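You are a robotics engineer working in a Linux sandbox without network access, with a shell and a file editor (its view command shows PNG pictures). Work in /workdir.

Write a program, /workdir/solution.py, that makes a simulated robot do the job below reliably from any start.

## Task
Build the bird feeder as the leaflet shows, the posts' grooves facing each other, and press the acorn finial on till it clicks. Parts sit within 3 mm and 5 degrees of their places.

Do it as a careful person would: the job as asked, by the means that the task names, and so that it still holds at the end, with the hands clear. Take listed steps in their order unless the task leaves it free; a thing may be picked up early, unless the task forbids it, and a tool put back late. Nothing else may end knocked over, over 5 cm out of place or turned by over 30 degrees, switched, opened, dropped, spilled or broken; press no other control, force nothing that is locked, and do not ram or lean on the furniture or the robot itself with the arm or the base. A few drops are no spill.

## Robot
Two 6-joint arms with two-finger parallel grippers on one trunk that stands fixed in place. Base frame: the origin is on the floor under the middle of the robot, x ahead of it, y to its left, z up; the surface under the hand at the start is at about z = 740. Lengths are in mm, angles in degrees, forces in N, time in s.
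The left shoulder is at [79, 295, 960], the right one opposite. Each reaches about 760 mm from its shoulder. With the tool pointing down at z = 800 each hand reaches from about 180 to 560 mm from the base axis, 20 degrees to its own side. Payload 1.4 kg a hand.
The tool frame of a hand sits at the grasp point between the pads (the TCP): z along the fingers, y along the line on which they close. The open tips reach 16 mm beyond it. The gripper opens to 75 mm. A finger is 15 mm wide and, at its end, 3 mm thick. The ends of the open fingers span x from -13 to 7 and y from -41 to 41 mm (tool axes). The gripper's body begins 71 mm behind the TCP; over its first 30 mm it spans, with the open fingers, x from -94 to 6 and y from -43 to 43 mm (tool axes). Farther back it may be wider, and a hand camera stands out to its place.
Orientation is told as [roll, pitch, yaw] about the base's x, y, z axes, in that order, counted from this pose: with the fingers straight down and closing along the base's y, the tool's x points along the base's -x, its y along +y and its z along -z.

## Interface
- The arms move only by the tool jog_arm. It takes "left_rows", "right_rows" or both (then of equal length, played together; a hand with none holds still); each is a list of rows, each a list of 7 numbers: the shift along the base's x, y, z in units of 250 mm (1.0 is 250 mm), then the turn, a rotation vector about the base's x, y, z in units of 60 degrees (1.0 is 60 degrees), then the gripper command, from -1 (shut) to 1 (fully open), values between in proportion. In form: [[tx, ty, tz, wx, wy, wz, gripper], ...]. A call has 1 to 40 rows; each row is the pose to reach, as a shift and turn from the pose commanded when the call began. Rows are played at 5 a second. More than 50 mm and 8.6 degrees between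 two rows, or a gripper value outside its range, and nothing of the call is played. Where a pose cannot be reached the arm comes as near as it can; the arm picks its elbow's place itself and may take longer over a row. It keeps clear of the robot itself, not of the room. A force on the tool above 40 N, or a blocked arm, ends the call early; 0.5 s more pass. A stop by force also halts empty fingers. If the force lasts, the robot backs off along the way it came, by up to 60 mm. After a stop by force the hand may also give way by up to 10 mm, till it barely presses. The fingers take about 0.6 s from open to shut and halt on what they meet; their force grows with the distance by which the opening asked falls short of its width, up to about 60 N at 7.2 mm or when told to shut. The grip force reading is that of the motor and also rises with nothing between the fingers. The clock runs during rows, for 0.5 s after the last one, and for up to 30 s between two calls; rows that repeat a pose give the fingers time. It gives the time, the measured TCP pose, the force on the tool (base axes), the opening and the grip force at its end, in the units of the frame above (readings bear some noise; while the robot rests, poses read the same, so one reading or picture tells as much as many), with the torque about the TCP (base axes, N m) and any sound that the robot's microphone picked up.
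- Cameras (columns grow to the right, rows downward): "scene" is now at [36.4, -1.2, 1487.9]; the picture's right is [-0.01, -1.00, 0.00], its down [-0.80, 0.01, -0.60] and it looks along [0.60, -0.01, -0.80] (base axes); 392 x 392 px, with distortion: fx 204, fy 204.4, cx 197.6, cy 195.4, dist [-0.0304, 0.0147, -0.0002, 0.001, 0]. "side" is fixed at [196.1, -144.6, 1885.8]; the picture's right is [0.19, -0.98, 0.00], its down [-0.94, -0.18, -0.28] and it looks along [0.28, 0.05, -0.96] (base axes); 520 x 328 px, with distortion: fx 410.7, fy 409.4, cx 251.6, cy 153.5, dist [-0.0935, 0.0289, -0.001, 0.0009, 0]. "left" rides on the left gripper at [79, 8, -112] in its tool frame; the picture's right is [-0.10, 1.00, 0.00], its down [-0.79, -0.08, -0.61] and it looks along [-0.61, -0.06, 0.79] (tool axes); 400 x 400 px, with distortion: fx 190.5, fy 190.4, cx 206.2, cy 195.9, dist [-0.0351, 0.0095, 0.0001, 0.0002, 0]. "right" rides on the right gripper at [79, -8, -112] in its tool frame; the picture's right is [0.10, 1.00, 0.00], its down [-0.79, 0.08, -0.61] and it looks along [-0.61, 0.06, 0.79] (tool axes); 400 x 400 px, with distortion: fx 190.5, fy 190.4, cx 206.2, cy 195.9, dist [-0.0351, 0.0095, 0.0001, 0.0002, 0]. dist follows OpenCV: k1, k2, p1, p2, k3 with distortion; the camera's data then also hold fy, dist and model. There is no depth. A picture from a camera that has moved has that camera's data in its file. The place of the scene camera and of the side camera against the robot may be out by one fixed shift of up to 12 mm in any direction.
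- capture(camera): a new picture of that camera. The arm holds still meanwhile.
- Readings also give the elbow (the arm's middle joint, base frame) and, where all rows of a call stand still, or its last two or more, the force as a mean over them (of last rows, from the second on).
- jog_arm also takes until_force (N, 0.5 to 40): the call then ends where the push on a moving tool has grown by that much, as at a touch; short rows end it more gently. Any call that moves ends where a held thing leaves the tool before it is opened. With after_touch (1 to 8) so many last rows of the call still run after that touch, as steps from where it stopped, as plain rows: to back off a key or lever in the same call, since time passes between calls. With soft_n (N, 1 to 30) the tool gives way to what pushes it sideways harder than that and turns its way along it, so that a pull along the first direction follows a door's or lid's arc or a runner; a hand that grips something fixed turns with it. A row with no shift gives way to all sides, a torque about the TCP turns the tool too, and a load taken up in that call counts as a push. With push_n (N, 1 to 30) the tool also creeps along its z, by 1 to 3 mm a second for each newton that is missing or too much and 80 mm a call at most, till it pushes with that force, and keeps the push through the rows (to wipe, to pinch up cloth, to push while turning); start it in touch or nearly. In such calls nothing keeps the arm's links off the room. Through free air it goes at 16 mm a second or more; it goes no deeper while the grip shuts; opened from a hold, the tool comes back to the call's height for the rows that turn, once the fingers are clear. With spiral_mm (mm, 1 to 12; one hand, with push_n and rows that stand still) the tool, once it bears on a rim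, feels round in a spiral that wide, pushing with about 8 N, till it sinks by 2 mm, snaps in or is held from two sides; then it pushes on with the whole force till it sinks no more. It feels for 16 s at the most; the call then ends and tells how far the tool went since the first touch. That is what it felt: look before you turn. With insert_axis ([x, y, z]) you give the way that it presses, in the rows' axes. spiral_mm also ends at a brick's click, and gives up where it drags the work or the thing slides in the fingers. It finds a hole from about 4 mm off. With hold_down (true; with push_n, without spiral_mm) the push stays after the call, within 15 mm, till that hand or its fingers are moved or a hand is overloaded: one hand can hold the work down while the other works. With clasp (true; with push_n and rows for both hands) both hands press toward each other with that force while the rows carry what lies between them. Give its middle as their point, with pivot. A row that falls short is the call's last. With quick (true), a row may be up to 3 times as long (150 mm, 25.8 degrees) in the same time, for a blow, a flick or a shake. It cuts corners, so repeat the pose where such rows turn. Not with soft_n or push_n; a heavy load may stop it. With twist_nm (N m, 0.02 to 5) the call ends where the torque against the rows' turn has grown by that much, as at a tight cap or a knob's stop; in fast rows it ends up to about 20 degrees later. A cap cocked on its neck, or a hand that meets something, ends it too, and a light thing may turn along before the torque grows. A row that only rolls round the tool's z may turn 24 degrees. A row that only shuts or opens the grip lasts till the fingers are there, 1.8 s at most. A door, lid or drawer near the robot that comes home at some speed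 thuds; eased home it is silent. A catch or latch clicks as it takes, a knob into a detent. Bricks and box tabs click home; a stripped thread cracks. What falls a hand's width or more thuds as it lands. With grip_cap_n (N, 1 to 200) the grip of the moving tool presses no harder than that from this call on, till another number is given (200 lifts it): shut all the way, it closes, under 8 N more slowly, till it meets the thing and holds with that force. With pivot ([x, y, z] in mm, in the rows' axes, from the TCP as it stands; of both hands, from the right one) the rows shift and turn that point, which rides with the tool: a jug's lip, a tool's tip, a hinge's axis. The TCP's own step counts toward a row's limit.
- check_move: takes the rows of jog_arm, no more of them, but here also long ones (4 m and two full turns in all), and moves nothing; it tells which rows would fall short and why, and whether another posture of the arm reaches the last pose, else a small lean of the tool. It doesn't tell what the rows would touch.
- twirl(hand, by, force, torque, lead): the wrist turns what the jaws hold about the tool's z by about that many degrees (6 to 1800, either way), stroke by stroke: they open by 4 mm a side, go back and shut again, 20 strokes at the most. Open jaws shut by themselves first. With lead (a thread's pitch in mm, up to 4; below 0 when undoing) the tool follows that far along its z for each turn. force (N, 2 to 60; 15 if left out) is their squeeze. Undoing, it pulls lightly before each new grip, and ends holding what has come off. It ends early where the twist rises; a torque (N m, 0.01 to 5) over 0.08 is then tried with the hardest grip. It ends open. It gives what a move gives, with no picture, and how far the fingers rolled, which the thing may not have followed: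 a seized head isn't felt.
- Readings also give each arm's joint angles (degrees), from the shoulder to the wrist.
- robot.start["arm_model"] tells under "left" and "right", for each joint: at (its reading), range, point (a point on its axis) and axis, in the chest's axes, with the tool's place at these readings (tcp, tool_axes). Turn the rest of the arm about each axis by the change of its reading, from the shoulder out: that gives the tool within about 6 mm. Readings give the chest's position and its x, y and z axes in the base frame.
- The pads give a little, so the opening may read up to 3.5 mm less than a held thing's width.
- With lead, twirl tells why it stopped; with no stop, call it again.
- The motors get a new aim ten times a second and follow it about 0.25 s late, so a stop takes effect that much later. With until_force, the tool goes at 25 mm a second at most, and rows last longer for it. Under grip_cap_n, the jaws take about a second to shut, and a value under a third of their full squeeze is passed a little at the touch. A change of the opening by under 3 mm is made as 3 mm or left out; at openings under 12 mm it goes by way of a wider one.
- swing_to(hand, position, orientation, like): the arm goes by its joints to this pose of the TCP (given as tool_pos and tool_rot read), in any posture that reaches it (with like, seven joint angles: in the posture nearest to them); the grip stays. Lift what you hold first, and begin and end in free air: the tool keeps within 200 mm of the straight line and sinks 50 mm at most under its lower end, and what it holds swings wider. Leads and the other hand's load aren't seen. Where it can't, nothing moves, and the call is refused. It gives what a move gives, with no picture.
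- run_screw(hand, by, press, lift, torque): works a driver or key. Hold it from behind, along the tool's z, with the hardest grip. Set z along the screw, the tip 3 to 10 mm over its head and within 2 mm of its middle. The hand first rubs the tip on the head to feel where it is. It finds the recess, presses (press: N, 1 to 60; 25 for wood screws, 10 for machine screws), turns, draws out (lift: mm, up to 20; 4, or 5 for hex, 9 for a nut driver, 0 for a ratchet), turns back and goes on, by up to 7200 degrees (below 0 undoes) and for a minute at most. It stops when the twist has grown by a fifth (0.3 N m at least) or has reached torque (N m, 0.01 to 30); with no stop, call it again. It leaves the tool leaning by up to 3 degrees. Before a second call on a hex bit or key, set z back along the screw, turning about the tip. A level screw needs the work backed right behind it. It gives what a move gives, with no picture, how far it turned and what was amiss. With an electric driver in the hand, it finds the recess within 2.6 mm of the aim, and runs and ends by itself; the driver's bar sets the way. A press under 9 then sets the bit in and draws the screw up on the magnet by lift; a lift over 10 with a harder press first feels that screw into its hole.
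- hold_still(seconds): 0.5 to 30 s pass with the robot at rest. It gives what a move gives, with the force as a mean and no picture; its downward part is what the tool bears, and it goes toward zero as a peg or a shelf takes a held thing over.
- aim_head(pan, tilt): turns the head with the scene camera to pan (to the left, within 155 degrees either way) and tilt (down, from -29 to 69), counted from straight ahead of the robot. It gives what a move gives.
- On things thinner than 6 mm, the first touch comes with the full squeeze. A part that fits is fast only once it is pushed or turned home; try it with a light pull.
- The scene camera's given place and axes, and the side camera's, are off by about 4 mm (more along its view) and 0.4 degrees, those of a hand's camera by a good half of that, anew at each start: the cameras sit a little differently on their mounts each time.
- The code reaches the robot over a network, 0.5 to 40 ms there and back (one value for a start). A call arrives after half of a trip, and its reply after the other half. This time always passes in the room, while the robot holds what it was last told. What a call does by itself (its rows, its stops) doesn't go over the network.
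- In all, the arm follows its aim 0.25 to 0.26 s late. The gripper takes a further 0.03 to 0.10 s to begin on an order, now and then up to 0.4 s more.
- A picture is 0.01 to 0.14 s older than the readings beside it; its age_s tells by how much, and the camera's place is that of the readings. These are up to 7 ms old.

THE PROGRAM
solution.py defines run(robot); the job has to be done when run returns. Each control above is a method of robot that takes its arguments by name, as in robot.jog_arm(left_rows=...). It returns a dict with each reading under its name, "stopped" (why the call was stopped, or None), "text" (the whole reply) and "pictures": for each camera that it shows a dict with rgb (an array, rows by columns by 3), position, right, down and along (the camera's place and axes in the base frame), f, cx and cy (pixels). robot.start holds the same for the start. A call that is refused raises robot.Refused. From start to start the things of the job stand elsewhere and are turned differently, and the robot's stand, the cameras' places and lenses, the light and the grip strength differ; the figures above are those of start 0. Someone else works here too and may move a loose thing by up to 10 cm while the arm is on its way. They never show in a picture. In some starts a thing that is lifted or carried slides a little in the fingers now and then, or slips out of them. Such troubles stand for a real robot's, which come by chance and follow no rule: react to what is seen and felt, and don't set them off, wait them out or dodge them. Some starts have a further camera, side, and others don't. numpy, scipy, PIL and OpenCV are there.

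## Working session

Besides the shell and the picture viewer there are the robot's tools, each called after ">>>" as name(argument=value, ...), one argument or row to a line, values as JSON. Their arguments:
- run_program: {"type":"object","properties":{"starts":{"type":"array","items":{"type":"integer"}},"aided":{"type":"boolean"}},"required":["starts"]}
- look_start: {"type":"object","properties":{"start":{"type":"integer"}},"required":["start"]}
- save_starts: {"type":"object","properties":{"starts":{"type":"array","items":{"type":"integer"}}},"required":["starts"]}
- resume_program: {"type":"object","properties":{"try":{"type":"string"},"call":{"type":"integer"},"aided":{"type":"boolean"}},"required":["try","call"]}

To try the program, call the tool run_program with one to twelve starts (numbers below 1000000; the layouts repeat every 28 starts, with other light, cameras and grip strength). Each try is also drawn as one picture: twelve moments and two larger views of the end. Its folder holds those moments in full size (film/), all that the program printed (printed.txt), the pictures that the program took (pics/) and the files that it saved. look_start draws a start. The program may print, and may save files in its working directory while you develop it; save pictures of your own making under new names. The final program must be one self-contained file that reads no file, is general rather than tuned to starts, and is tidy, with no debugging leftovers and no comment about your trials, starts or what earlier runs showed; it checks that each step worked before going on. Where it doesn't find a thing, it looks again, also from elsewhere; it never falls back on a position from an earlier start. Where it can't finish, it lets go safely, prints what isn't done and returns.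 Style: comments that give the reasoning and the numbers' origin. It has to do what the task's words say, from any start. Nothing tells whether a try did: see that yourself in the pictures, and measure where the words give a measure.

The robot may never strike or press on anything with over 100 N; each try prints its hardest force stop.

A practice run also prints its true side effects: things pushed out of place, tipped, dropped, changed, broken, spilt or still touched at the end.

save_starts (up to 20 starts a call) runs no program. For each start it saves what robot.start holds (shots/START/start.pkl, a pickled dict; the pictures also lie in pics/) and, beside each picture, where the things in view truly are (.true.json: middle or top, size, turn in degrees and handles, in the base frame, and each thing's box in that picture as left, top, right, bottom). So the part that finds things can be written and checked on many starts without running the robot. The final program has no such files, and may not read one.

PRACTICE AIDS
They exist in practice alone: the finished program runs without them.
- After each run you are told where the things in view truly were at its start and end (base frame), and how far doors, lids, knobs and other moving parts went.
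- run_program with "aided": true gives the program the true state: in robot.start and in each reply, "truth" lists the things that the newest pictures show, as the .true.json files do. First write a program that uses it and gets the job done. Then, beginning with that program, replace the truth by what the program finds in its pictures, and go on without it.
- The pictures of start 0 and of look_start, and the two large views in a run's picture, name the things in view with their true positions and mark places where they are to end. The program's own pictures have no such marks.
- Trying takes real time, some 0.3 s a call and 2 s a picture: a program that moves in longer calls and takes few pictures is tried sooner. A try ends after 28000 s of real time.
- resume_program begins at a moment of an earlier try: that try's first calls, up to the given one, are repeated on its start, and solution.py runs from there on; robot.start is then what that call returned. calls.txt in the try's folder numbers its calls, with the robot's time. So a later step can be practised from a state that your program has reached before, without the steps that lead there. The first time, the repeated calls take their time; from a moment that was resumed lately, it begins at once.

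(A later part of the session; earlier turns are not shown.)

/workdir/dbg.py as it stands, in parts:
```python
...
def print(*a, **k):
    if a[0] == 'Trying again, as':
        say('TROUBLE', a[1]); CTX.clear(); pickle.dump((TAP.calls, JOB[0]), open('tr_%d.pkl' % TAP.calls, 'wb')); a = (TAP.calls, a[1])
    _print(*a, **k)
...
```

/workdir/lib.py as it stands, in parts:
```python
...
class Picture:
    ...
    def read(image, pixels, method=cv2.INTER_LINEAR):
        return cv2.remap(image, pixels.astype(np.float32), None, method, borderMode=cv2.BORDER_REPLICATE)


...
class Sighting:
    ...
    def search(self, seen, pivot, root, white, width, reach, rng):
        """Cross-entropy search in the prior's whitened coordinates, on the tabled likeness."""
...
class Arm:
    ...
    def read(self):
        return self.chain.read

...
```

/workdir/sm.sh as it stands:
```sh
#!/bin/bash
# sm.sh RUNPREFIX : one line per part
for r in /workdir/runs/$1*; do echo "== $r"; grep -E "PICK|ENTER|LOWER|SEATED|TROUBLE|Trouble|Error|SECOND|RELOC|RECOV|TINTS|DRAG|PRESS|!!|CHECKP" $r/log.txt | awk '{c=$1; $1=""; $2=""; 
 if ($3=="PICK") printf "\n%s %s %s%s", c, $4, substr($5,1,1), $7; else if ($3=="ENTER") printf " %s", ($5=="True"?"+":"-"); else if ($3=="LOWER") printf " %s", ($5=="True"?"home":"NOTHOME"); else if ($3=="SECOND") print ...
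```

>>> run_program(
  starts=[21,22,23,24,25,27,54,28,29,30,31,32],
)

```text
start 21: the program ran to its end; ended at 731 s after 354 calls; force stops 0; side effects: none; picture: runs/026_start21/film.png
truly, at the start (base frame, mm): feeder base middle [485.0, -59.0, 758.0], turned -102.0 degrees; seed cone middle [418.0, -286.0, 758.0], turned 120.0 degrees; grooved post middle [519.0, 332.0, 813.0], turned -92.0 degrees; grooved post middle [517.0, 272.0, 813.0], turned -92.0 degrees; grooved post middle [516.0, 212.0, 813.0], turned -92.0 degrees; grooved post middle [514.0, 152.0, 813.0], turned -92.0 degrees; port wall middle [312.0, 337.0, 797.0], turned 17.0 degrees; window pane middle [346.0, 222.0, 797.0], turned 17.0 degrees; port wall middle [329.0, 279.0, 797.0], turned 17.0 degrees; window pane middle [364.0, 164.0, 797.0], turned 17.0 degrees; top frame middle [272.0, -392.0, 746.0], turned -73.0 degrees; feeder roof middle [474.0, -482.0, 787.0], turned -2.0 degrees; round cupola roof middle [310.0, -257.0, 749.0], turned 51.0 degrees; acorn finial middle [343.0, -156.0, 752.0], turned 99.0 degrees; panel rack middle [338.0, 251.0, 754.0], turned -73.0 degrees; post rack middle [517.0, 242.0, 753.0], turned -92.0 degrees
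truly, at the end (base frame, mm): feeder base middle [468.0, -29.0, 758.0], turned -75.0 degrees; seed cone middle [468.0, -30.0, 782.0], turned 169.0 degrees; grooved post middle [407.0, 7.0, 811.0], turned -75.0 degrees; grooved post middle [432.0, -90.0, 811.0], turned 14.0 degrees; grooved post middle [503.0, 32.0, 811.0], turned -165.0 degrees; grooved post middle [529.0, -65.0, 811.0], turned 104.0 degrees; port wall middle [454.0, 20.0, 813.0], turned 14.0 degrees; window pane middle [420.0, -41.0, 813.0], turned -75.0 degrees; port wall middle [480.0, -78.0, 813.0], turned 15.0 degrees; window pane middle [516.0, -16.0, 813.0], turned -75.0 degrees; top frame middle [467.0, -28.0, 870.0], turned -165.0 degrees; feeder roof middle [467.0, -28.0, 915.0], turned 14.0 degrees; round cupola roof middle [466.0, -28.0, 943.0], turned 149.0 degrees; acorn finial middle [467.0, -28.0, 970.0], turned -149.0 degrees; panel rack middle [338.0, 251.0, 754.0], turned -73.0 degrees
The feeder is built, and the acorn has clicked.
calls 354 pics 98 sim 730 real 1089 cpu 54

start 22: the program ran to its end; ended at 806 s after 388 calls; force stops 0; side effects: none; picture: runs/026_start22/film.png
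truly, at the start (base frame, mm): feeder base middle [559.0, -67.0, 758.0], turned -94.0 degrees; seed cone middle [367.0, -186.0, 758.0], turned 100.0 degrees; grooved post middle [566.0, 259.0, 813.0], turned -93.0 degrees; grooved post middle [563.0, 199.0, 813.0], turned -93.0 degrees; grooved post middle [560.0, 139.0, 813.0], turned -93.0 degrees; grooved post middle [557.0, 79.0, 813.0], turned -93.0 degrees; port wall middle [413.0, 341.0, 797.0], turned -3.0 degrees; window pane middle [407.0, 222.0, 797.0], turned -3.0 degrees; port wall middle [410.0, 282.0, 797.0], turned -3.0 degrees; window pane middle [404.0, 162.0, 797.0], turned -3.0 degrees; top frame middle [420.0, -390.0, 746.0], turned -75.0 degrees; feeder roof middle [637.0, -499.0, 787.0], turned 140.0 degrees; round cupola roof middle [457.0, -235.0, 749.0], turned 14.0 degrees; acorn finial middle [391.0, -117.0, 752.0], turned -50.0 degrees; panel rack middle [409.0, 252.0, 754.0], turned -93.0 degrees; post rack middle [561.0, 169.0, 753.0], turned -93.0 degrees
truly, at the end (base frame, mm): feeder base middle [489.0, -70.0, 758.0], turned -110.0 degrees; seed cone middle [488.0, -70.0, 782.0], turned 88.0 degrees; grooved post middle [459.0, -6.0, 811.0], turned -112.0 degrees; grooved post middle [424.0, -100.0, 811.0], turned -21.0 degrees; grooved post middle [518.0, -135.0, 811.0], turned 70.0 degrees; grooved post middle [553.0, -41.0, 811.0], turned 162.0 degrees; port wall middle [441.0, -53.0, 813.0], turned -110.0 degrees; window pane middle [505.0, -23.0, 813.0], turned -20.0 degrees; port wall middle [536.0, -87.0, 813.0], turned 70.0 degrees; window pane middle [471.0, -117.0, 813.0], turned -20.0 degrees; top frame middle [488.0, -70.0, 870.0], turned -20.0 degrees; feeder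 roof middle [487.0, -70.0, 915.0], turned -110.0 degrees; round cupola roof middle [487.0, -70.0, 943.0], turned -14.0 degrees; acorn finial middle [487.0, -70.0, 970.0], turned -18.0 degrees; panel rack middle [408.0, 252.0, 754.0], turned -93.0 degrees
46 the acorn is not where it was
312 the roof is not where it was
The feeder is built, and the acorn has clicked.
calls 388 pics 107 sim 806 real 1174 cpu 62

start 23: the program ran to its end; ended at 687 s after 338 calls; force stops 0; side effects: none; picture: runs/026_start23/film.png
truly, at the start (base frame, mm): feeder base middle [376.0, 0.0, 758.0], turned 110.0 degrees; seed cone middle [569.0, -77.0, 758.0], turned 101.0 degrees; grooved post middle [557.0, 375.0, 813.0], turned -83.0 degrees; grooved post middle [564.0, 316.0, 813.0], turned -83.0 degrees; grooved post middle [572.0, 256.0, 813.0], turned -83.0 degrees; grooved post middle [579.0, 197.0, 813.0], turned -83.0 degrees; port wall middle [366.0, 375.0, 797.0], turned 19.0 degrees; window pane middle [405.0, 261.0, 797.0], turned 19.0 degrees; port wall middle [385.0, 318.0, 797.0], turned 19.0 degrees; window pane middle [425.0, 205.0, 797.0], turned 19.0 degrees; top frame middle [319.0, -384.0, 746.0], turned 4.0 degrees; feeder roof middle [504.0, -349.0, 787.0], turned 80.0 degrees; round cupola roof middle [538.0, 57.0, 749.0], turned 2.0 degrees; acorn finial middle [639.0, -67.0, 752.0], turned 54.0 degrees; panel rack middle [395.0, 290.0, 754.0], turned -71.0 degrees; post rack middle [568.0, 286.0, 753.0], turned -83.0 degrees
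truly, at the end (base frame, mm): feeder base middle [376.0, 0.0, 758.0], turned 110.0 degrees; seed cone middle [376.0, -1.0, 782.0], turned 115.0 degrees; grooved post middle [312.0, 30.0, 811.0], turned -70.0 degrees; grooved post middle [406.0, 64.0, 811.0], turned -160.0 degrees; grooved post middle [346.0, -64.0, 811.0], turned 20.0 degrees; grooved post middle [440.0, -30.0, 811.0], turned 109.0 degrees; port wall middle [392.0, -47.0, 813.0], turned 20.0 degrees; window pane middle [424.0, 18.0, 813.0], turned -70.0 degrees; port wall middle [358.0, 47.0, 813.0], turned 20.0 degrees; window pane middle [329.0, -17.0, 813.0], turned -70.0 degrees; top frame middle [376.0, 0.0, 870.0], turned 20.0 degrees; feeder roof middle [376.0, -1.0, 915.0], turned 110.0 degrees; round cupola roof middle [376.0, 0.0, 943.0], turned 22.0 degrees; acorn finial middle [376.0, -1.0, 970.0], turned 154.0 degrees; panel rack middle [395.0, 290.0, 754.0], turned -71.0 degrees
255 the roof is not where it was
The feeder is built, and the acorn has clicked.
calls 338 pics 95 sim 687 real 1014 cpu 43

start 24: the program ran to its end; ended at 726 s after 356 calls; force stops 0; side effects: none; picture: runs/026_start24/film.png
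truly, at the start (base frame, mm): feeder base middle [446.0, -119.0, 758.0], turned -161.0 degrees; seed cone middle [624.0, -53.0, 758.0], turned 27.0 degrees; grooved post middle [552.0, 224.0, 813.0], turned -102.0 degrees; grooved post middle [539.0, 165.0, 813.0], turned -102.0 degrees; grooved post middle [527.0, 106.0, 813.0], turned -102.0 degrees; grooved post middle [514.0, 48.0, 813.0], turned -102.0 degrees; port wall middle [339.0, 292.0, 797.0], turned 10.0 degrees; window pane middle [360.0, 174.0, 797.0], turned 10.0 degrees; port wall middle [349.0, 233.0, 797.0], turned 10.0 degrees; window pane middle [370.0, 115.0, 797.0], turned 10.0 degrees; top frame middle [344.0, -513.0, 746.0], turned -21.0 degrees; feeder roof middle [637.0, -457.0, 787.0], turned 172.0 degrees; round cupola roof middle [459.0, -290.0, 749.0], turned 83.0 degrees; acorn finial middle [272.0, -222.0, 752.0], turned 112.0 degrees; panel rack middle [354.0, 203.0, 754.0], turned -80.0 degrees; post rack middle [533.0, 136.0, 753.0], turned -102.0 degrees
truly, at the end (base frame, mm): feeder base middle [446.0, -119.0, 758.0], turned -161.0 degrees; seed cone middle [446.0, -120.0, 782.0], turned 38.0 degrees; grooved post middle [382.0, -88.0, 811.0], turned -70.0 degrees; grooved post middle [477.0, -55.0, 811.0], turned -160.0 degrees; grooved post middle [416.0, -183.0, 811.0], turned 20.0 degrees; grooved post middle [510.0, -149.0, 811.0], turned 110.0 degrees; port wall middle [430.0, -72.0, 813.0], turned 19.0 degrees; window pane middle [400.0, -136.0, 813.0], turned -71.0 degrees; port wall middle [463.0, -166.0, 813.0], turned 20.0 degrees; window pane middle [494.0, -103.0, 813.0], turned -71.0 degrees; top frame middle [446.0, -120.0, 870.0], turned 19.0 degrees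; feeder roof middle [445.0, -120.0, 915.0], turned -161.0 degrees; round cupola roof middle [445.0, -120.0, 943.0], turned 101.0 degrees; acorn finial middle [445.0, -120.0, 970.0], turned -160.0 degrees; panel rack middle [354.0, 203.0, 754.0], turned -80.0 degrees
15 the cone is not where it was
279 the roof is not where it was
The feeder is built, and the acorn has clicked.
calls 356 pics 99 sim 726 real 1051 cpu 43

start 25: the program ran to its end; ended at 724 s after 362 calls; force stops 0; side effects: none; picture: runs/026_start25/film.png
truly, at the start (base frame, mm): feeder base middle [496.0, 89.0, 758.0], turned 3.0 degrees; seed cone middle [438.0, -63.0, 758.0], turned -97.0 degrees; grooved post middle [519.0, 468.0, 813.0], turned -82.0 degrees; grooved post middle [528.0, 408.0, 813.0], turned -82.0 degrees; grooved post middle [536.0, 349.0, 813.0], turned -82.0 degrees; grooved post middle [545.0, 290.0, 813.0], turned -82.0 degrees; port wall middle [397.0, 421.0, 797.0], turned -11.0 degrees; window pane middle [375.0, 303.0, 797.0], turned -11.0 degrees; port wall middle [386.0, 362.0, 797.0], turned -11.0 degrees; window pane middle [363.0, 244.0, 797.0], turned -11.0 degrees; top frame middle [442.0, -285.0, 746.0], turned -79.0 degrees; feeder roof middle [663.0, -239.0, 787.0], turned -37.0 degrees; round cupola roof middle [392.0, -153.0, 749.0], turned -15.0 degrees; acorn finial middle [350.0, 43.0, 752.0], turned 93.0 degrees; panel rack middle [380.0, 332.0, 754.0], turned -101.0 degrees; post rack middle [532.0, 379.0, 753.0], turned -82.0 degrees
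truly, at the end (base frame, mm): feeder base middle [494.0, 86.0, 758.0], turned 15.0 degrees; seed cone middle [493.0, 86.0, 782.0], turned -68.0 degrees; grooved post middle [432.0, 122.0, 811.0], turned -75.0 degrees; grooved post middle [459.0, 25.0, 811.0], turned 15.0 degrees; grooved post middle [529.0, 148.0, 811.0], turned -165.0 degrees; grooved post middle [555.0, 51.0, 811.0], turned 105.0 degrees; port wall middle [542.0, 100.0, 813.0], turned -75.0 degrees; window pane middle [482.0, 135.0, 813.0], turned 15.0 degrees; port wall middle [446.0, 73.0, 813.0], turned -74.0 degrees; window pane middle [508.0, 39.0, 813.0], turned 15.0 degrees; top frame middle [494.0, 87.0, 870.0], turned -75.0 degrees; feeder roof middle [494.0, 87.0, 915.0], turned 16.0 degrees; round cupola roof middle [494.0, 88.0, 943.0], turned 14.0 degrees; acorn finial middle [494.0, 87.0, 970.0], turned 151.0 degrees; panel rack middle [380.0, 332.0, 754.0], turned -101.0 degrees; post rack middle [531.0, 379.0, 753.0], turned -82.0 degrees
16 the cone is not where it was
289 the base is not where it was
The feeder is built, and the acorn has clicked.
calls 362 pics 103 sim 724 real 1083 cpu 51

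start 27: the program ran to its end; ended at 967 s after 445 calls; force stops 0; side effects: none; picture: runs/026_start27/film.png
truly, at the start (base frame, mm): feeder base middle [490.0, -89.0, 758.0], turned -78.0 degrees; seed cone middle [396.0, -335.0, 758.0], turned -178.0 degrees; grooved post middle [712.0, 188.0, 813.0], turned -106.0 degrees; grooved post middle [696.0, 130.0, 813.0], turned -106.0 degrees; grooved post middle [680.0, 72.0, 813.0], turned -106.0 degrees; grooved post middle [663.0, 14.0, 813.0], turned -106.0 degrees; port wall middle [445.0, 266.0, 797.0], turned 24.0 degrees; window pane middle [495.0, 157.0, 797.0], turned 24.0 degrees; port wall middle [470.0, 211.0, 797.0], turned 24.0 degrees; window pane middle [519.0, 102.0, 797.0], turned 24.0 degrees; top frame middle [423.0, -468.0, 746.0], turned 110.0 degrees; feeder roof middle [632.0, -377.0, 787.0], turned -63.0 degrees; round cupola roof middle [439.0, -252.0, 749.0], turned -172.0 degrees; acorn finial middle [717.0, -121.0, 752.0], turned -93.0 degrees; panel rack middle [482.0, 184.0, 754.0], turned -66.0 degrees
truly, at the end (base frame, mm): feeder base middle [470.0, -89.0, 758.0], turned -66.0 degrees; seed cone middle [471.0, -89.0, 782.0], turned -142.0 degrees; grooved post middle [404.0, -64.0, 811.0], turned -66.0 degrees; grooved post middle [495.0, -23.0, 811.0], turned -156.0 degrees; grooved post middle [445.0, -156.0, 811.0], turned 24.0 degrees; grooved post middle [536.0, -114.0, 811.0], turned 114.0 degrees; port wall middle [450.0, -43.0, 813.0], turned -156.0 degrees; window pane middle [515.0, -68.0, 813.0], turned -66.0 degrees; port wall middle [491.0, -134.0, 813.0], turned 25.0 degrees; window pane middle [425.0, -109.0, 813.0],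 turned -66.0 degrees; top frame middle [471.0, -89.0, 870.0], turned -156.0 degrees; feeder roof middle [471.0, -88.0, 915.0], turned -66.0 degrees; round cupola roof middle [471.0, -89.0, 943.0], turned 139.0 degrees; acorn finial middle [471.0, -88.0, 970.0], turned 107.0 degrees
43 the acorn is not where it was
207 the panel rack is not where it was
214 the panel rack is not where it was
256 the left arm cannot reach
The feeder is built, and the acorn has clicked.
calls 445 pics 126 sim 967 real 1353 cpu 86

start 54: the program ran to its end; ended at 739 s after 369 calls; force stops 0; side effects: none; picture: runs/026_start54/film.png
truly, at the start (base frame, mm): feeder base middle [453.0, -42.0, 758.0], turned -162.0 degrees; seed cone middle [538.0, -215.0, 758.0], turned -102.0 degrees; grooved post middle [496.0, 293.0, 813.0], turned -110.0 degrees; grooved post middle [476.0, 237.0, 813.0], turned -110.0 degrees; grooved post middle [455.0, 180.0, 813.0], turned -110.0 degrees; grooved post middle [434.0, 124.0, 813.0], turned -110.0 degrees; port wall middle [289.0, 311.0, 797.0], turned 6.0 degrees; window pane middle [302.0, 192.0, 797.0], turned 6.0 degrees; port wall middle [295.0, 252.0, 797.0], turned 6.0 degrees; window pane middle [308.0, 132.0, 797.0], turned 6.0 degrees; top frame middle [286.0, -404.0, 746.0], turned -173.0 degrees; feeder roof middle [499.0, -405.0, 787.0], turned 125.0 degrees; round cupola roof middle [258.0, -255.0, 749.0], turned 160.0 degrees; acorn finial middle [471.0, -205.0, 752.0], turned -39.0 degrees; panel rack middle [298.0, 222.0, 754.0], turned -84.0 degrees; post rack middle [465.0, 209.0, 753.0], turned -110.0 degrees
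truly, at the end (base frame, mm): feeder base middle [453.0, -42.0, 758.0], turned -162.0 degrees; seed cone middle [453.0, -43.0, 782.0], turned -93.0 degrees; grooved post middle [390.0, -10.0, 811.0], turned -72.0 degrees; grooved post middle [486.0, 20.0, 811.0], turned -162.0 degrees; grooved post middle [420.0, -106.0, 811.0], turned 18.0 degrees; grooved post middle [516.0, -75.0, 811.0], turned 108.0 degrees; port wall middle [405.0, -59.0, 813.0], turned -73.0 degrees; window pane middle [467.0, -91.0, 813.0], turned 17.0 degrees; port wall middle [501.0, -28.0, 813.0], turned -72.0 degrees; window pane middle [437.0, 5.0, 813.0], turned 18.0 degrees; top frame middle [452.0, -43.0, 870.0], turned 18.0 degrees; feeder roof middle [452.0, -44.0, 915.0], turned -162.0 degrees; round cupola roof middle [452.0, -44.0, 943.0], turned -154.0 degrees; acorn finial middle [452.0, -44.0, 970.0], turned -131.0 degrees; panel rack middle [298.0, 222.0, 754.0], turned -84.0 degrees
168 the left arm is held up
The feeder is built, and the acorn has clicked.
calls 369 pics 94 sim 739 real 1169 cpu 51

start 28: the program ran to its end; ended at 741 s after 364 calls; force stops 0; side effects: none; picture: runs/026_start28/film.png
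truly, at the start (base frame, mm): feeder base middle [483.0, -33.0, 758.0], turned -1.0 degrees; seed cone middle [563.0, -239.0, 758.0], turned -150.0 degrees; grooved post middle [652.0, 326.0, 813.0], turned -88.0 degrees; grooved post middle [654.0, 266.0, 813.0], turned -88.0 degrees; grooved post middle [656.0, 206.0, 813.0], turned -88.0 degrees; grooved post middle [658.0, 146.0, 813.0], turned -88.0 degrees; port wall middle [366.0, 320.0, 797.0], turned 5.0 degrees; window pane middle [377.0, 200.0, 797.0], turned 5.0 degrees; port wall middle [372.0, 260.0, 797.0], turned 5.0 degrees; window pane middle [383.0, 141.0, 797.0], turned 5.0 degrees; top frame middle [487.0, -485.0, 746.0], turned -113.0 degrees; feeder roof middle [709.0, -407.0, 787.0], turned 60.0 degrees; round cupola roof middle [419.0, -267.0, 749.0], turned -95.0 degrees; acorn finial middle [623.0, -171.0, 752.0], turned -22.0 degrees; panel rack middle [374.0, 230.0, 754.0], turned -85.0 degrees; post rack middle [655.0, 236.0, 753.0], turned -88.0 degrees
truly, at the end (base frame, mm): feeder base middle [462.0, -33.0, 758.0], turned 10.0 degrees; seed cone middle [463.0, -33.0, 782.0], turned -99.0 degrees; grooved post middle [405.0, 8.0, 811.0], turned -80.0 degrees; grooved post middle [422.0, -91.0, 811.0], turned 10.0 degrees; grooved post middle [503.0, 25.0, 811.0], turned -170.0 degrees; grooved post middle [521.0, -73.0, 811.0], turned 100.0 degrees; port wall middle [455.0, 17.0, 813.0], turned 10.0 degrees; window pane middle [414.0, -42.0, 813.0], turned -80.0 degrees; port wall middle [471.0, -82.0, 813.0], turned 10.0 degrees; window pane middle [512.0, -25.0, 813.0], turned -81.0 degrees; top frame middle [463.0, -33.0, 870.0], turned -80.0 degrees; feeder roof middle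 [464.0, -34.0, 915.0], turned 100.0 degrees; round cupola roof middle [464.0, -34.0, 943.0], turned -67.0 degrees; acorn finial middle [464.0, -34.0, 970.0], turned -173.0 degrees; panel rack middle [374.0, 230.0, 754.0], turned -85.0 degrees
The feeder is built, and the acorn has clicked.
calls 364 pics 103 sim 741 real 1105 cpu 57

start 29: the program ran to its end; ended at 675 s after 341 calls; force stops 0; side effects: none; picture: runs/026_start29/film.png
truly, at the start (base frame, mm): feeder base middle [420.0, -60.0, 758.0], turned -1.0 degrees; seed cone middle [570.0, 86.0, 758.0], turned -31.0 degrees; grooved post middle [475.0, 438.0, 813.0], turned -76.0 degrees; grooved post middle [490.0, 380.0, 813.0], turned -76.0 degrees; grooved post middle [504.0, 322.0, 813.0], turned -76.0 degrees; grooved post middle [519.0, 264.0, 813.0], turned -76.0 degrees; port wall middle [356.0, 350.0, 797.0], turned -4.0 degrees; window pane middle [348.0, 230.0, 797.0], turned -4.0 degrees; port wall middle [352.0, 290.0, 797.0], turned -4.0 degrees; window pane middle [343.0, 170.0, 797.0], turned -4.0 degrees; top frame middle [400.0, -289.0, 746.0], turned 5.0 degrees; feeder roof middle [678.0, -262.0, 787.0], turned 72.0 degrees; round cupola roof middle [613.0, -87.0, 749.0], turned 11.0 degrees; acorn finial middle [620.0, 3.0, 752.0], turned -60.0 degrees; panel rack middle [350.0, 260.0, 754.0], turned -94.0 degrees; post rack middle [497.0, 351.0, 753.0], turned -76.0 degrees
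truly, at the end (base frame, mm): feeder base middle [420.0, -60.0, 758.0], turned -1.0 degrees; seed cone middle [420.0, -59.0, 782.0], turned -54.0 degrees; grooved post middle [370.0, -9.0, 811.0], turned -91.0 degrees; grooved post middle [369.0, -110.0, 811.0], turned -1.0 degrees; grooved post middle [471.0, -11.0, 811.0], turned 179.0 degrees; grooved post middle [469.0, -111.0, 811.0], turned 90.0 degrees; port wall middle [370.0, -60.0, 813.0], turned -91.0 degrees; window pane middle [421.0, -10.0, 813.0], turned -1.0 degrees; port wall middle [470.0, -62.0, 813.0], turned -91.0 degrees; window pane middle [419.0, -111.0, 813.0], turned -1.0 degrees; top frame middle [420.0, -61.0, 870.0], turned -1.0 degrees; feeder roof middle [420.0, -61.0, 915.0], turned 89.0 degrees; round cupola roof middle [420.0, -62.0, 943.0], turned 55.0 degrees; acorn finial middle [420.0, -61.0, 970.0], turned -166.0 degrees; panel rack middle [350.0, 260.0, 754.0], turned -94.0 degrees; post rack middle [497.0, 351.0, 753.0], turned -76.0 degrees
The feeder is built, and the acorn has clicked.
calls 341 pics 97 sim 675 real 1019 cpu 42

start 30: the program ran to its end; ended at 647 s after 315 calls; force stops 0; side effects: none; picture: runs/026_start30/film.png
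truly, at the start (base frame, mm): feeder base middle [376.0, -16.0, 758.0], turned 116.0 degrees; seed cone middle [516.0, -188.0, 758.0], turned 18.0 degrees; grooved post middle [437.0, 346.0, 813.0], turned -81.0 degrees; grooved post middle [446.0, 287.0, 813.0], turned -81.0 degrees; grooved post middle [455.0, 228.0, 813.0], turned -81.0 degrees; grooved post middle [464.0, 168.0, 813.0], turned -81.0 degrees; port wall middle [311.0, 357.0, 797.0], turned -17.0 degrees; window pane middle [276.0, 242.0, 797.0], turned -17.0 degrees; port wall middle [293.0, 299.0, 797.0], turned -17.0 degrees; window pane middle [259.0, 184.0, 797.0], turned -17.0 degrees; top frame middle [327.0, -362.0, 746.0], turned 77.0 degrees; feeder roof middle [539.0, -450.0, 787.0], turned -101.0 degrees; round cupola roof middle [403.0, -232.0, 749.0], turned 15.0 degrees; acorn finial middle [527.0, 28.0, 752.0], turned -88.0 degrees; panel rack middle [285.0, 270.0, 754.0], turned -107.0 degrees; post rack middle [451.0, 257.0, 753.0], turned -81.0 degrees
truly, at the end (base frame, mm): feeder base middle [376.0, -16.0, 758.0], turned 116.0 degrees; seed cone middle [376.0, -16.0, 782.0], turned 34.0 degrees; grooved post middle [309.0, 7.0, 811.0], turned -64.0 degrees; grooved post middle [399.0, 51.0, 811.0], turned -154.0 degrees; grooved post middle [443.0, -39.0, 811.0], turned 116.0 degrees; grooved post middle [353.0, -83.0, 811.0], turned 25.0 degrees; window pane middle [421.0, 6.0, 813.0], turned -64.0 degrees; port wall middle [354.0, 29.0, 813.0], turned -154.0 degrees; window pane middle [332.0, -38.0, 813.0], turned -64.0 degrees; top frame middle [376.0, -16.0, 870.0], turned 26.0 degrees; feeder roof middle [377.0, -16.0, 915.0], turned -64.0 degrees; round cupola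 roof middle [377.0, -16.0, 943.0], turned 43.0 degrees; acorn finial middle [377.0, -16.0, 970.0], turned -169.0 degrees; panel rack middle [285.0, 270.0, 754.0], turned -107.0 degrees; post rack middle [450.0, 257.0, 753.0], turned -81.0 degrees
211 the frame is not where it was
219 the frame is not where it was
The feeder is built, and the acorn has clicked.
calls 315 pics 89 sim 647 real 970 cpu 40

start 31: the program ran to its end; ended at 760 s after 369 calls; force stops 0; side effects: none; picture: runs/026_start31/film.png
truly, at the start (base frame, mm): feeder base middle [519.0, -35.0, 758.0], turned 179.0 degrees; seed cone middle [340.0, -59.0, 758.0], turned 132.0 degrees; grooved post middle [628.0, 308.0, 813.0], turned -111.0 degrees; grooved post middle [606.0, 252.0, 813.0], turned -111.0 degrees; grooved post middle [584.0, 196.0, 813.0], turned -111.0 degrees; grooved post middle [562.0, 140.0, 813.0], turned -111.0 degrees; port wall middle [447.0, 315.0, 797.0], turned -5.0 degrees; window pane middle [437.0, 195.0, 797.0], turned -5.0 degrees; port wall middle [442.0, 255.0, 797.0], turned -5.0 degrees; window pane middle [432.0, 136.0, 797.0], turned -5.0 degrees; top frame middle [345.0, -336.0, 746.0], turned 95.0 degrees; feeder roof middle [542.0, -489.0, 787.0], turned -9.0 degrees; round cupola roof middle [531.0, -223.0, 749.0], turned -140.0 degrees; acorn finial middle [469.0, -356.0, 752.0], turned -177.0 degrees; panel rack middle [440.0, 225.0, 754.0], turned -95.0 degrees
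truly, at the end (base frame, mm): feeder base middle [479.0, -37.0, 758.0], turned -169.0 degrees; seed cone middle [480.0, -38.0, 782.0], turned 160.0 degrees; grooved post middle [420.0, 2.0, 811.0], turned -77.0 degrees; grooved post middle [440.0, -96.0, 811.0], turned 9.0 degrees; grooved post middle [519.0, 21.0, 811.0], turned -169.0 degrees; grooved post middle [538.0, -77.0, 811.0], turned 101.0 degrees; port wall middle [469.0, 12.0, 813.0], turned 11.0 degrees; window pane middle [528.0, -29.0, 813.0], turned -79.0 degrees; port wall middle [488.0, -87.0, 813.0], turned 11.0 degrees; window pane middle [431.0, -48.0, 813.0], turned -79.0 degrees; top frame middle [480.0, -37.0, 870.0], turned 101.0 degrees; feeder roof middle [480.0, -37.0, 915.0], turned 11.0 degrees; round cupola roof middle [480.0, -37.0, 943.0], turned -105.0 degrees; acorn finial middle [480.0, -37.0, 970.0], turned -154.0 degrees; panel rack middle [440.0, 225.0, 754.0], turned -95.0 degrees
17 the cone is not where it was
The feeder is built, and the acorn has clicked.
calls 369 pics 103 sim 760 real 1086 cpu 51

start 32: the program ran to its end; ended at 686 s after 294 calls; force stops 0; side effects: none; picture: runs/026_start32/film.png
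truly, at the start (base frame, mm): feeder base middle [446.0, -40.0, 758.0], turned -1.0 degrees; seed cone middle [628.0, -173.0, 758.0], turned -121.0 degrees; grooved post middle [606.0, 275.0, 813.0], turned -78.0 degrees; grooved post middle [619.0, 216.0, 813.0], turned -78.0 degrees; grooved post middle [631.0, 158.0, 813.0], turned -78.0 degrees; grooved post middle [643.0, 99.0, 813.0], turned -78.0 degrees; port wall middle [376.0, 327.0, 797.0], turned -10.0 degrees; window pane middle [355.0, 208.0, 797.0], turned -10.0 degrees; port wall middle [365.0, 267.0, 797.0], turned -10.0 degrees; window pane middle [345.0, 149.0, 797.0], turned -10.0 degrees; top frame middle [459.0, -355.0, 746.0], turned -112.0 degrees; feeder roof middle [716.0, -363.0, 787.0], turned -126.0 degrees; round cupola roof middle [361.0, -196.0, 749.0], turned -124.0 degrees; acorn finial middle [592.0, -41.0, 752.0], turned -1.0 degrees; panel rack middle [360.0, 238.0, 754.0], turned -100.0 degrees; post rack middle [625.0, 187.0, 753.0], turned -78.0 degrees
truly, at the end (base frame, mm): feeder base middle [446.0, -40.0, 758.0], turned -1.0 degrees; seed cone middle [445.0, -40.0, 782.0], turned -100.0 degrees; grooved post middle [495.0, -91.0, 811.0], turned 89.0 degrees; grooved post middle [497.0, 9.0, 811.0], turned 179.0 degrees; grooved post middle [395.0, -90.0, 811.0], turned -1.0 degrees; grooved post middle [397.0, 11.0, 811.0], turned -91.0 degrees; port wall middle [496.0, -41.0, 813.0], turned -91.0 degrees; window pane middle [447.0, 10.0, 813.0], turned -1.0 degrees; port wall middle [396.0, -40.0, 813.0], turned -90.0 degrees; window pane middle [445.0, -91.0, 813.0], turned -1.0 degrees; top frame middle [446.0, -40.0, 870.0], turned -91.0 degrees; feeder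 roof middle [783.0, -332.0, 787.0], turned -126.0 degrees; round cupola roof middle [361.0, -196.0, 749.0], turned -124.0 degrees; acorn finial middle [520.0, -228.0, 752.0], turned -77.0 degrees; panel rack middle [360.0, 238.0, 754.0], turned -100.0 degrees
188 the wall does not go home
293 no hand can bring the roof to its place
293 no hand can bring the roof to its place
293 no hand can bring the roof to its place
293 no hand can bring the roof to its place
293 no hand can bring the roof to its place
293 no hand can bring the roof to its place
293 no hand can bring the roof to its place
293 no hand can bring the roof to its place
293 no hand can bring the roof to its place
Giving up, as no hand can bring the roof to its place. Not done: roof, cupola, acorn, the acorn's click
calls 294 pics 78 sim 686 real 1077 cpu 98
```

```bash
cd /workdir; grep -c . /tmp/plan4.txt; grep FAILED /tmp/plan4.txt | cut -c1-200; ./sm.sh 026_start32 | cut -c1-200; ./sm.sh 026_start27 | cut -c1-200; ./sm.sh 026_start54 | cut -c1-200;  ./sm.sh 026_start30 | cut -c1-200 | tail -14
```

```text
224
== /workdir/runs/026_start32

    12  TINTS [('wall', 11, 0.1, array([369., 272.])), ('wall', 12, 0.08, array([379., 331.])), ('pane', 10, -0.12, array([350., 153.])), ('pane', 9, -0.16, array([360., 212.]))] ck12
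12 cone r30 + home [-1. 0.1 0.1] [0.9 0.5 0.3] ck31
    31  RECOVER roof 3
    32  RELOCATE roof
38 acorn r58 home [ 1.1 -1.4 0. ] [-0. 0. 0.3]
52 post l25 + home [-0.1 -0. 0. ] [-0.1 -0.2 -0.4]
75 post r20 + home [ 0. -0. -0.] [0.2 0. 0.1] ck96
96 post l30 + home [0. 0. 0.] [-0.3 0. 0.3] ck118
118 post l60 + home [0. 0.2 0. ] [0.1 0. 0.2] ck138
138 post l45 + home [-0.1 0.1 0. ] [-0.2 -0.1 -0.1] ck156
156 wall l45 2nd + NOTHOME
    188  TROUBLE the wall does not go home 2nd + home [-0.8 -0.6 -0.3] [-0.6 1. -0.4] ck203
203 wall l25 2nd + home [ 0. -0.3 0. ] [-1.4 0. -0.1] ck226
226 pane r30 2nd + home [-0.5 -0. 0. ] [ 1.6 -0. -0.1] ck251
251 pane l25 2nd + home [ 0.7 -0.4 -0.6] [-0.3 -1. 0.1] ck274
274 frame r15 + home [ 0.2 -0.1 0.3] [ 0. -0. -0.1] ck293
    293  TROUBLE no hand can bring the roof to its place
    293  TROUBLE no hand can bring the roof to its place
    293  TROUBLE no hand can bring the roof to its place
    293  TROUBLE no hand can bring the roof to its place
    293  TROUBLE no hand can bring the roof to its place
    293  TROUBLE no hand can bring the roof to its place
    293  TROUBLE no hand can bring the roof to its place
    293  TROUBLE no hand can bring the roof to its place
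    293  TROUBLE no hand can bring the roof to its place
== /workdir/runs/026_start27

    12  TINTS [('wall', 14, 0.1, array([466., 221.])), ('wall', 14, 0.06, array([441., 276.])), ('pane', 20, -0.15, array([515., 111.])), ('pane', 12, -0.15, array([490., 167.]))] ck12
12 cone r10 + home [ 0. 0.1 -0. ] [-0.1 0. -0. ] ck33
35 acorn r121
    43  TROUBLE the acorn is not where it was
    43  RECOVER acorn 0
    44  RELOCATE acorn
    48  DRAG right [486. -79.9 740.1] -78 -> [461. -79.9 740.1] -63
    58  DRAGGED [465.5 -80.4 740. ] -65
58 acorn r136 home [ 0. -3.4 3.3] [-13.4 2.1 -0.1]
77 post l50 + home [-0. 0. 0.1] [-0.3 0. -0.3]
101 post r15 + home [0. 0. 0.] [-0.1 0.1 -0.1] ck122
122 post l45 + home [ 0.2 -0. 0.1] [-0.3 -0.1 0.5]
143 post r5 + home [-0.1 0. -0. ] [-0.1 -0. 0. ] ck165
165 post l45 + home [-0.2 0.1 0.1] [-0.5 -0.2 -0.4] ck186
186 post l45 + home [-0.4 0.1 0. ] [-0.2 -0.1 0. ] ck204
204 wall r55
    207  TROUBLE the panel rack is not where it was
    207  RECOVER panel rack 0
    207  RELOCATE panel rack
211 wall r55
    214  TROUBLE the panel rack is not where it was
    214  RECOVER panel rack 0
    214  RELOCATE panel rack
218 wall r55 2nd + home [-0.1 0.3 0.1] [-1.7 0. 0.1] ck242
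242 wall l45 2nd
    256  TROUBLE the left arm cannot reach 2nd + home [-0.4 -0. 0. ] [-0.2 0. 0.2]
271 wall r20 2nd + home [-0.2 -0.2 0. ] [0.9 0. 0.2] ck293
293 pane l40 2nd + home [-0.1 0.2 -0. ] [0.1 0. 0.3] ck318
318 pane l35 2nd + home [-0.6 -1.5 0.5] [-2.1 0.5 0.3] ck342
342 frame r15 + home [0.1 0.5 0.1] [ 0. -0. -0.1] ck359
359 roof r30 + home [-0.5 0.6 0.2] [-0.1 0. -0. ] ck377
377 cupola r40 + home [ 0.4 -0.1 -0.3] [-0.1 0.1 -0. ] ck393
393 acorn l108 home [-1.1 1.4 0. ] [-0. -0. -0.1]
410 acorn l68 2nd - - + home [-0.1 -0.2 1.6] [ 0.5 -1. 0. ] ck430
    430  PRESS
    440  !! None ['heard: snap']
    444  PRESSED True
== /workdir/runs/026_start54

    12  TINTS [('wall', 12, 0.09, array([301., 249.])), ('wall', 11, 0.07, array([295., 307.])), ('pane', 12, -0.09, array([307., 188.])), ('pane', 18, -0.15, array([314., 128.]))] ck12
12 cone r20 + home [ 0. -0.4 -0. ] [ 0.1 -0.1 -0. ] ck31
33 post l35 + home [-0. -0. 0.] [-0.1 0.1 -0.1] ck57
57 post l35 + home [0.1 0.2 0. ] [-0.1 0.4 0.3] ck77
77 post l20 + home [-0.1 -0.4 1.2] [ 0.6 -0.1 0.6] ck97
97 post l15 + home [-0.1 0. -0. ] [-0.2 -0.2 -0.3] ck115
115 wall l25 2nd + home [-0.2 -1.5 0.1] [-2.1 0.7 -0.2]
138 wall l35 2nd + home [-0.1 -0.1 0. ] [-0.1 0. 0.2] ck164
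164 wall l25
    166  !! None ["left hand out of reach, approached as far as the arm can: row 19 (row 19: the arm would meet the robot's body; short by 8.0 mm and 1.0 degrees)"]
    167  !! None ["left hand out of reach, approached as far as the arm can: row 1 (row 1: the arm would meet the robot's body; short by 6.0 mm and 1.0 degrees)"]
    168  !! None ["left hand out of reach, approached as far as the arm can: row 1 (row 1: the arm would meet the robot's body; short by 6.0 mm and 1.0 degrees)"]
    168  TROUBLE the left arm is held up
168 wall l20 2nd + home [ 0.4 -0. 0. ] [ 0.1 -0. 0.1] ck190
190 pane r25 2nd + home [-0.3 1.7 -0.5] [3. 0.2 0.1] ck216
216 pane r30 2nd + home [0. 0.1 0. ] [1.9 0. 0.5] ck245
245 frame r5 + home [-0.3 0. 0.1] [-0. -0.1 0. ] ck263
263 roof r20 + home [-1. -1.6 0.2] [0.1 0.2 0. ] ck287
287 cupola l30 - + home [-0.3 -0.3 0. ] [ 0.1 0.2 -0. ] ck312
312 acorn r103 home [ 1.1 3. -0. ] [-0. -0. -0.]
331 acorn r63 2nd + home [-0.1 -0. 1.3] [-0.4 -0.1 0. ] ck351
    351  PRESS
    364  !! None ['heard: snap']
    368  PRESSED True
    211  TROUBLE the frame is not where it was
    211  RECOVER frame 0
    213  RELOCATE frame
217 frame r0
    219  TROUBLE the frame is not where it was
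    219  RECOVER frame 0
    220  RELOCATE frame
224 frame r10 + home [ 0.2 -0.2 0.1] [ 0. 0. -0.4] ck240
240 roof r20 + home [-0.4 -0.6 0.1] [ 0.1 -0. 0.1] ck258
258 cupola r20 - + home [-0.3 -0.2 -0.5] [ 0. 0.3 -0. ] ck275
275 acorn l48 2nd - + home [-0.3 -0.4 0.1] [-0.5 -0.2 0. ] ck298
    298  PRESS
    310  !! None ['heard: snap']
    314  PRESSED True
```

```bash
cd /workdir && cat t_plan.py; sed -n 60,229p src/20_shapes.py | grep -n -i -A12 "def roof\|\"roof\"" | head -60
```

```text
from t_scene import *
def truth_scene(i):
    st=pickle.load(open(f'shots/{i}/start.pkl','rb')); job=Job(Fake(st)); sc=job.scene; v=sc.look(); T=truth(i)
    sc.find(v,sc.leaflet); sc.note_table(v); x0=float(sc.table_top[:,0,0].min())+3; sc.table_top=np.float32([[x0,-640],[x0+700,-640],[x0+700,640],[x0,640]])
    if not sc.leaflet.found: sc.leaflet.put(None,shift(880,0,740),np.zeros(6)); sc.leaflet.found=True
    for th in sc.loose[1:]:
        tr=[t for t in T if NAMES[t['name']]==th.kind]
        if tr:
            t=tr[0]; c=t['centre']
            th.put(None,shift(c[0],c[1],740)@turn('z',t['yaw'])@(LYING_ACORN if th.kind=='acorn' else np.eye(4)),np.zeros(6))
        else:
            if not sc.find(v,th): print('no rack')
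            P=np.array([t['centre'] for t in T if t['name']=='grooved post'])
            if th.kind=='post rack' and len(P)==4: th.local[:2,3]=P.mean(0)[:2]
    for t in sc.things[1:]: t.found=True
    return job
def dry(job,out):
    """replace the skills by their effects"""
    def drag(arm,thing,grip,seat):
        d=difference(seat.pose,thing.pose); out.append('DRAG %s%d %d,%d,%d %.1f>%.1f'%(arm.name[0],angle_between(grip.pose[:3,2],-UP),d[0],d[1],d[5],job.strain(thing.pose),job.strain(seat.pose))); thing.put(None,seat.pose,np.zeros(6))
    def pick(arm,part,grip):
        p=Planner(job.scene,part); job.now=arm,part,grip; job.c=p.room(arm,grip,p.origin); arm.load=part; part.seat=None
    def seat(arm,seat):
        arm,part,grip=job.now; arm.load=None; p=Planner(job.scene,part); c=max(job.c,p.room(arm,grip,seat))
        out.append('%s%s %s%d%s'%('' if seat.depth else '^',part.kind[:3],arm.name[0],angle_between(grip.pose[:3,2],-UP),'!%.0f'%(10/(c+.5)) if c>.7 else ''))
        part.put(seat.parent,seat.local,np.zeros(6)); part.seat=seat
    job.drag,job.pick,job.seat=drag,pick,seat
    job.examine=lambda *a:True; job.press=job.park=lambda *a:None
    job.persist=lambda step,*a: step(*a)
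def one(i):
    job=truth_scene(i%28); t0=time.time(); out=[]; dry(job,out); rng=np.random.default_rng(i)
    for arm in job.scene.arms if i>=28 else ():
        home=arm.pose[:3,3].copy(); arm.chain.absorb(np.r_[rng.normal(0,[1,1,1,2,2,2]),np.zeros(9)]); arm.chain.absorb(np.r_[np.zeros(12),home-arm.pose[:3,3]+rng.normal(0,3,3)])
    if i>=1000:
        sc=job.scene; kind=['acorn','cupola','frame','roof','base','acorn','cone','base'][rng.integers(8)]; th=getattr(sc,kind); pick=job.pick; when=[rng.integers(0,8) if kind=='base' else 0]
        def moved(arm,part,grip):
            if part is th or kind=='base':
                when[0]-=1
                if when[0]==-1:
                    others=sc.obstacles(without=[th,*sc.riders(th)])
                    for _ in range(200):
                        a=rng.uniform(0,6.3); d=rng.uniform(60,100)*np.array([np.cos(a),np.sin(a)]); pose=shift(*d)@th.pose
                        if others.gap(Cluster([(th.shape,np.eye(4))]),pose,20)>12 and sc.inland([th.middle[:2]+d])>th.shape.radius*.8 and th.middle[0]+d[0]<700 and min(math.dist(th.middle[:2]+d,(79,s*295)) for s in (1,-1))<max(620,min(math.dist(th.middle[:2],(79,s*295)) for s in (1,-1))):
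                            th.local=pose; out.append('MOVED %s %s'%(kind,th.middle[:2].round())); raise Trouble('moved')
            pick(arm,part,grip)
        def persist(step,*a):
            try: return step(*a)
            except Trouble as e:
                if str(e)!='moved': raise
                return step(*a)
        job.pick,job.persist=moved,persist
    try: job.build()
    except Trouble as e: out.append('FAILED %s'%e)
    return '%d %.0fs %s'%(i,time.time()-t0,'|'.join(out))
if __name__=='__main__':
    import multiprocessing as mp
    for r in mp.Pool().imap(one,[int(a) for a in sys.argv[1:]] or range(28,84)): print(r,flush=True)
101:        "base": base, "post": post, "frame": frame, "roof": roof,
102-        "wall": Shape("pale").prism(*slab),
103-        "pane": Shape("glass").prism(*slab),
104-        "cone": Shape("pale").lathe([(24, 0), (24, 14), (4, 36)], creases=(0, 1)),
105-        "cupola": Shape("green").lathe([(28, 0), (28, 9), (6, CUPOLA_HIGH)], creases=(0, 1))
106-                                .loop(circle(4.4, CUPOLA_HIGH, 12)),
107-        "acorn": Shape("red").lathe([(11, 0), (11, 10), (8.4, 13), (12, 20), (11.3, 26), (2, 36)], creases=(0,)),
108-        # The whole, as it will stand, with 12 mm to spare.
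109-        "feeder": Shape("cedar").box(75, 0, 120).box(92, 120, 160).box(55, 160, 230),
110-        "post rack": Shape("pale").prism(square(120, 0, 30), square(120, 26, 30)),
111-        "panel rack": Shape("pale").prism(square(120, 0, 55), square(120, 28, 55)),
112-        "leaflet": Shape("paper").prism(square(96, 0, 210), square(1, 265, 210, (38, 0))),
113-    }
```

View /workdir/runs/026_start32/film.png

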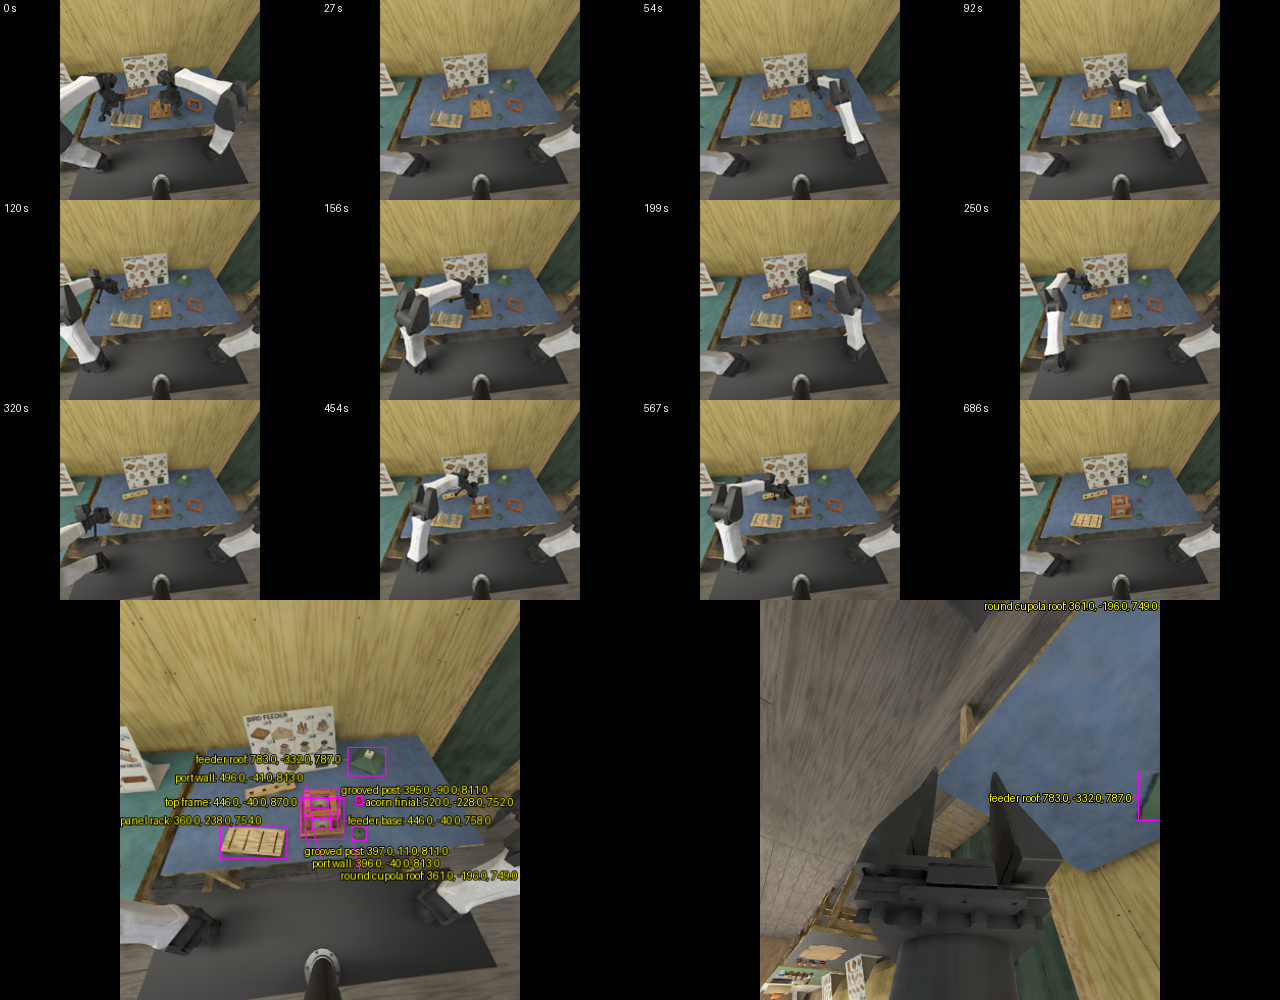

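```bash
cd /workdir && cat > /tmp/mv.py <<'EOF'
import glob,re,math,os
for f in sorted(glob.glob('/workdir/runs/02[136]_*/log.txt')):
    L=open(f).read().split('\n'); pos={}; slip=-99; out=[]; rel=None
    for l in L:
        if not l.strip(): continue
        try: c=int(l.split()[0])
        except: continue
        if 'left the tool' in l: slip=c
        m=re.search(r'RELOCATE (.*)',l)
        if m: rel=(m.group(1),pos.get(m.group(1)),c)
        m=re.search(r'find ([a-z ]+) True \S+ \[(.*?)\]',l)
        if m:
            p=[float(x) for x in m.group(2).split()][:2]; pos[m.group(1)]=p
        m=re.search(r'PICK (\S+) \S+ tilt \S+ \[(.*?)\]',l)
        if (m or 'DRAG' in l or 'SEAT' in l or 'CHECKP' in l) and rel:
            k,a,c0=rel; b=pos.get(k)
            if a and b and c0-slip>8 and math.dist(a,b)>15:
                r=lambda p:min(math.dist(p,(79,s*295)) for s in (1,-1))
                out.append('%s@%d (%d,%d)->(%d,%d) d%d r%d>%d'%(k,c0,*a,*b,math.dist(a,b),r(a),r(b)))
            rel=None
    if out: print(f.split('/')[3],'; '.join(out))
EOF
python3 /tmp/mv.py; sed -n 60,100p src/20_shapes.py
```

```text
021_start15 base@323 (600,21)->(528,-2) d75 r588>536
021_start8 cupola@329 (332,-222)->(430,-218) d97 r263>359
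023_start16 frame@255 (385,-355)->(362,-438) d85 r312>317
023_start19 cone@17 (565,62)->(507,82) d60 r538>478
023_start20 cone@18 (286,-243)->(331,-162) d93 r213>285
023_start5 roof@49 (565,-418)->(630,-415) d65 r501>564
026_start24 cone@16 (349,-786)->(618,-60) d774 r561>588
026_start25 cone@17 (432,-63)->(499,-123) d90 r422>454
026_start27 acorn@44 (712,-112)->(724,-93) d22 r659>675
026_start30 frame@220 (330,-357)->(270,-332) d64 r259>195
026_start31 cone@18 (346,-53)->(397,22) d91 r360>419
026_start32 roof@32 (727,-355)->(793,-327) d72 r651>715
        return self

    def prism(self, lower, upper, colour=None):
        return self.wires(lower, upper).solid(np.vstack([lower, upper]), colour)

    def lathe(self, profile, creases=(), colour=None):
        """A turned body from (radius, height) pairs; creases are the pairs that show as a line."""
        self.lathes.append((np.array([(0, profile[0][1]), *profile, (0, profile[-1][1])], float), creases))
        for lower, upper in zip(profile, profile[1:]):
            self.solid(np.vstack([circle(*lower, 12), circle(*upper, 12)]), colour)
        return self

    def edges(self, eye):
        """End points of the lines, with the outlines that turned bodies show to this eye."""
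        found = [self.lines]
        away, bearing = math.hypot(eye[0], eye[1]) + 1e-6, math.atan2(eye[1], eye[0])
        count = 20
        between = (np.arange(count) + 0.5) * 2 * math.pi / count
        for profile, creases in self.lathes:
            outward, upward = np.diff(profile[:, 1]), -np.diff(profile[:, 0])
            above = upward * (eye[2] - profile[:-1, 1])
            for k in np.flatnonzero(outward):
                cosine = (profile[k, 0] - above[k] / outward[k]) / away
                if abs(cosine) < 1:
                    found.append([[(r * math.cos(a), r * math.sin(a), z) for r, z in profile[k:k + 2]]
                                  for a in (bearing + math.acos(cosine), bearing - math.acos(cosine))])
            facing = outward[:, None] * (away * np.cos(between - bearing) - profile[:-1, :1]) + above[:, None] > 0
            for k in range(1, len(profile) - 1):
                ring = circle(profile[k, 0] / math.cos(math.pi / count) ** 0.67, profile[k, 1], count)
                shown = (facing[k - 1] != facing[k]) | (facing[k] & (k - 1 in creases))
                found.append(np.stack([ring, np.roll(ring, -1, 0)], 1)[shown])
        return np.concatenate(found)

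    def heights(self, points):
        """Height of each point over each face of each solid."""
        flat = self.planes.reshape(-1, 4)
        return (points @ flat[:, :3].T + flat[:, 3]).reshape(len(points), -1, MOST_FACES)

    def entries(self, eye, points, swell=0.0):
        """Share of the way from the eye to each point at which it enters each solid (inf: never)."""
        start, end = self.heights(eye[None]) - swell, self.heights(points) - swell
```

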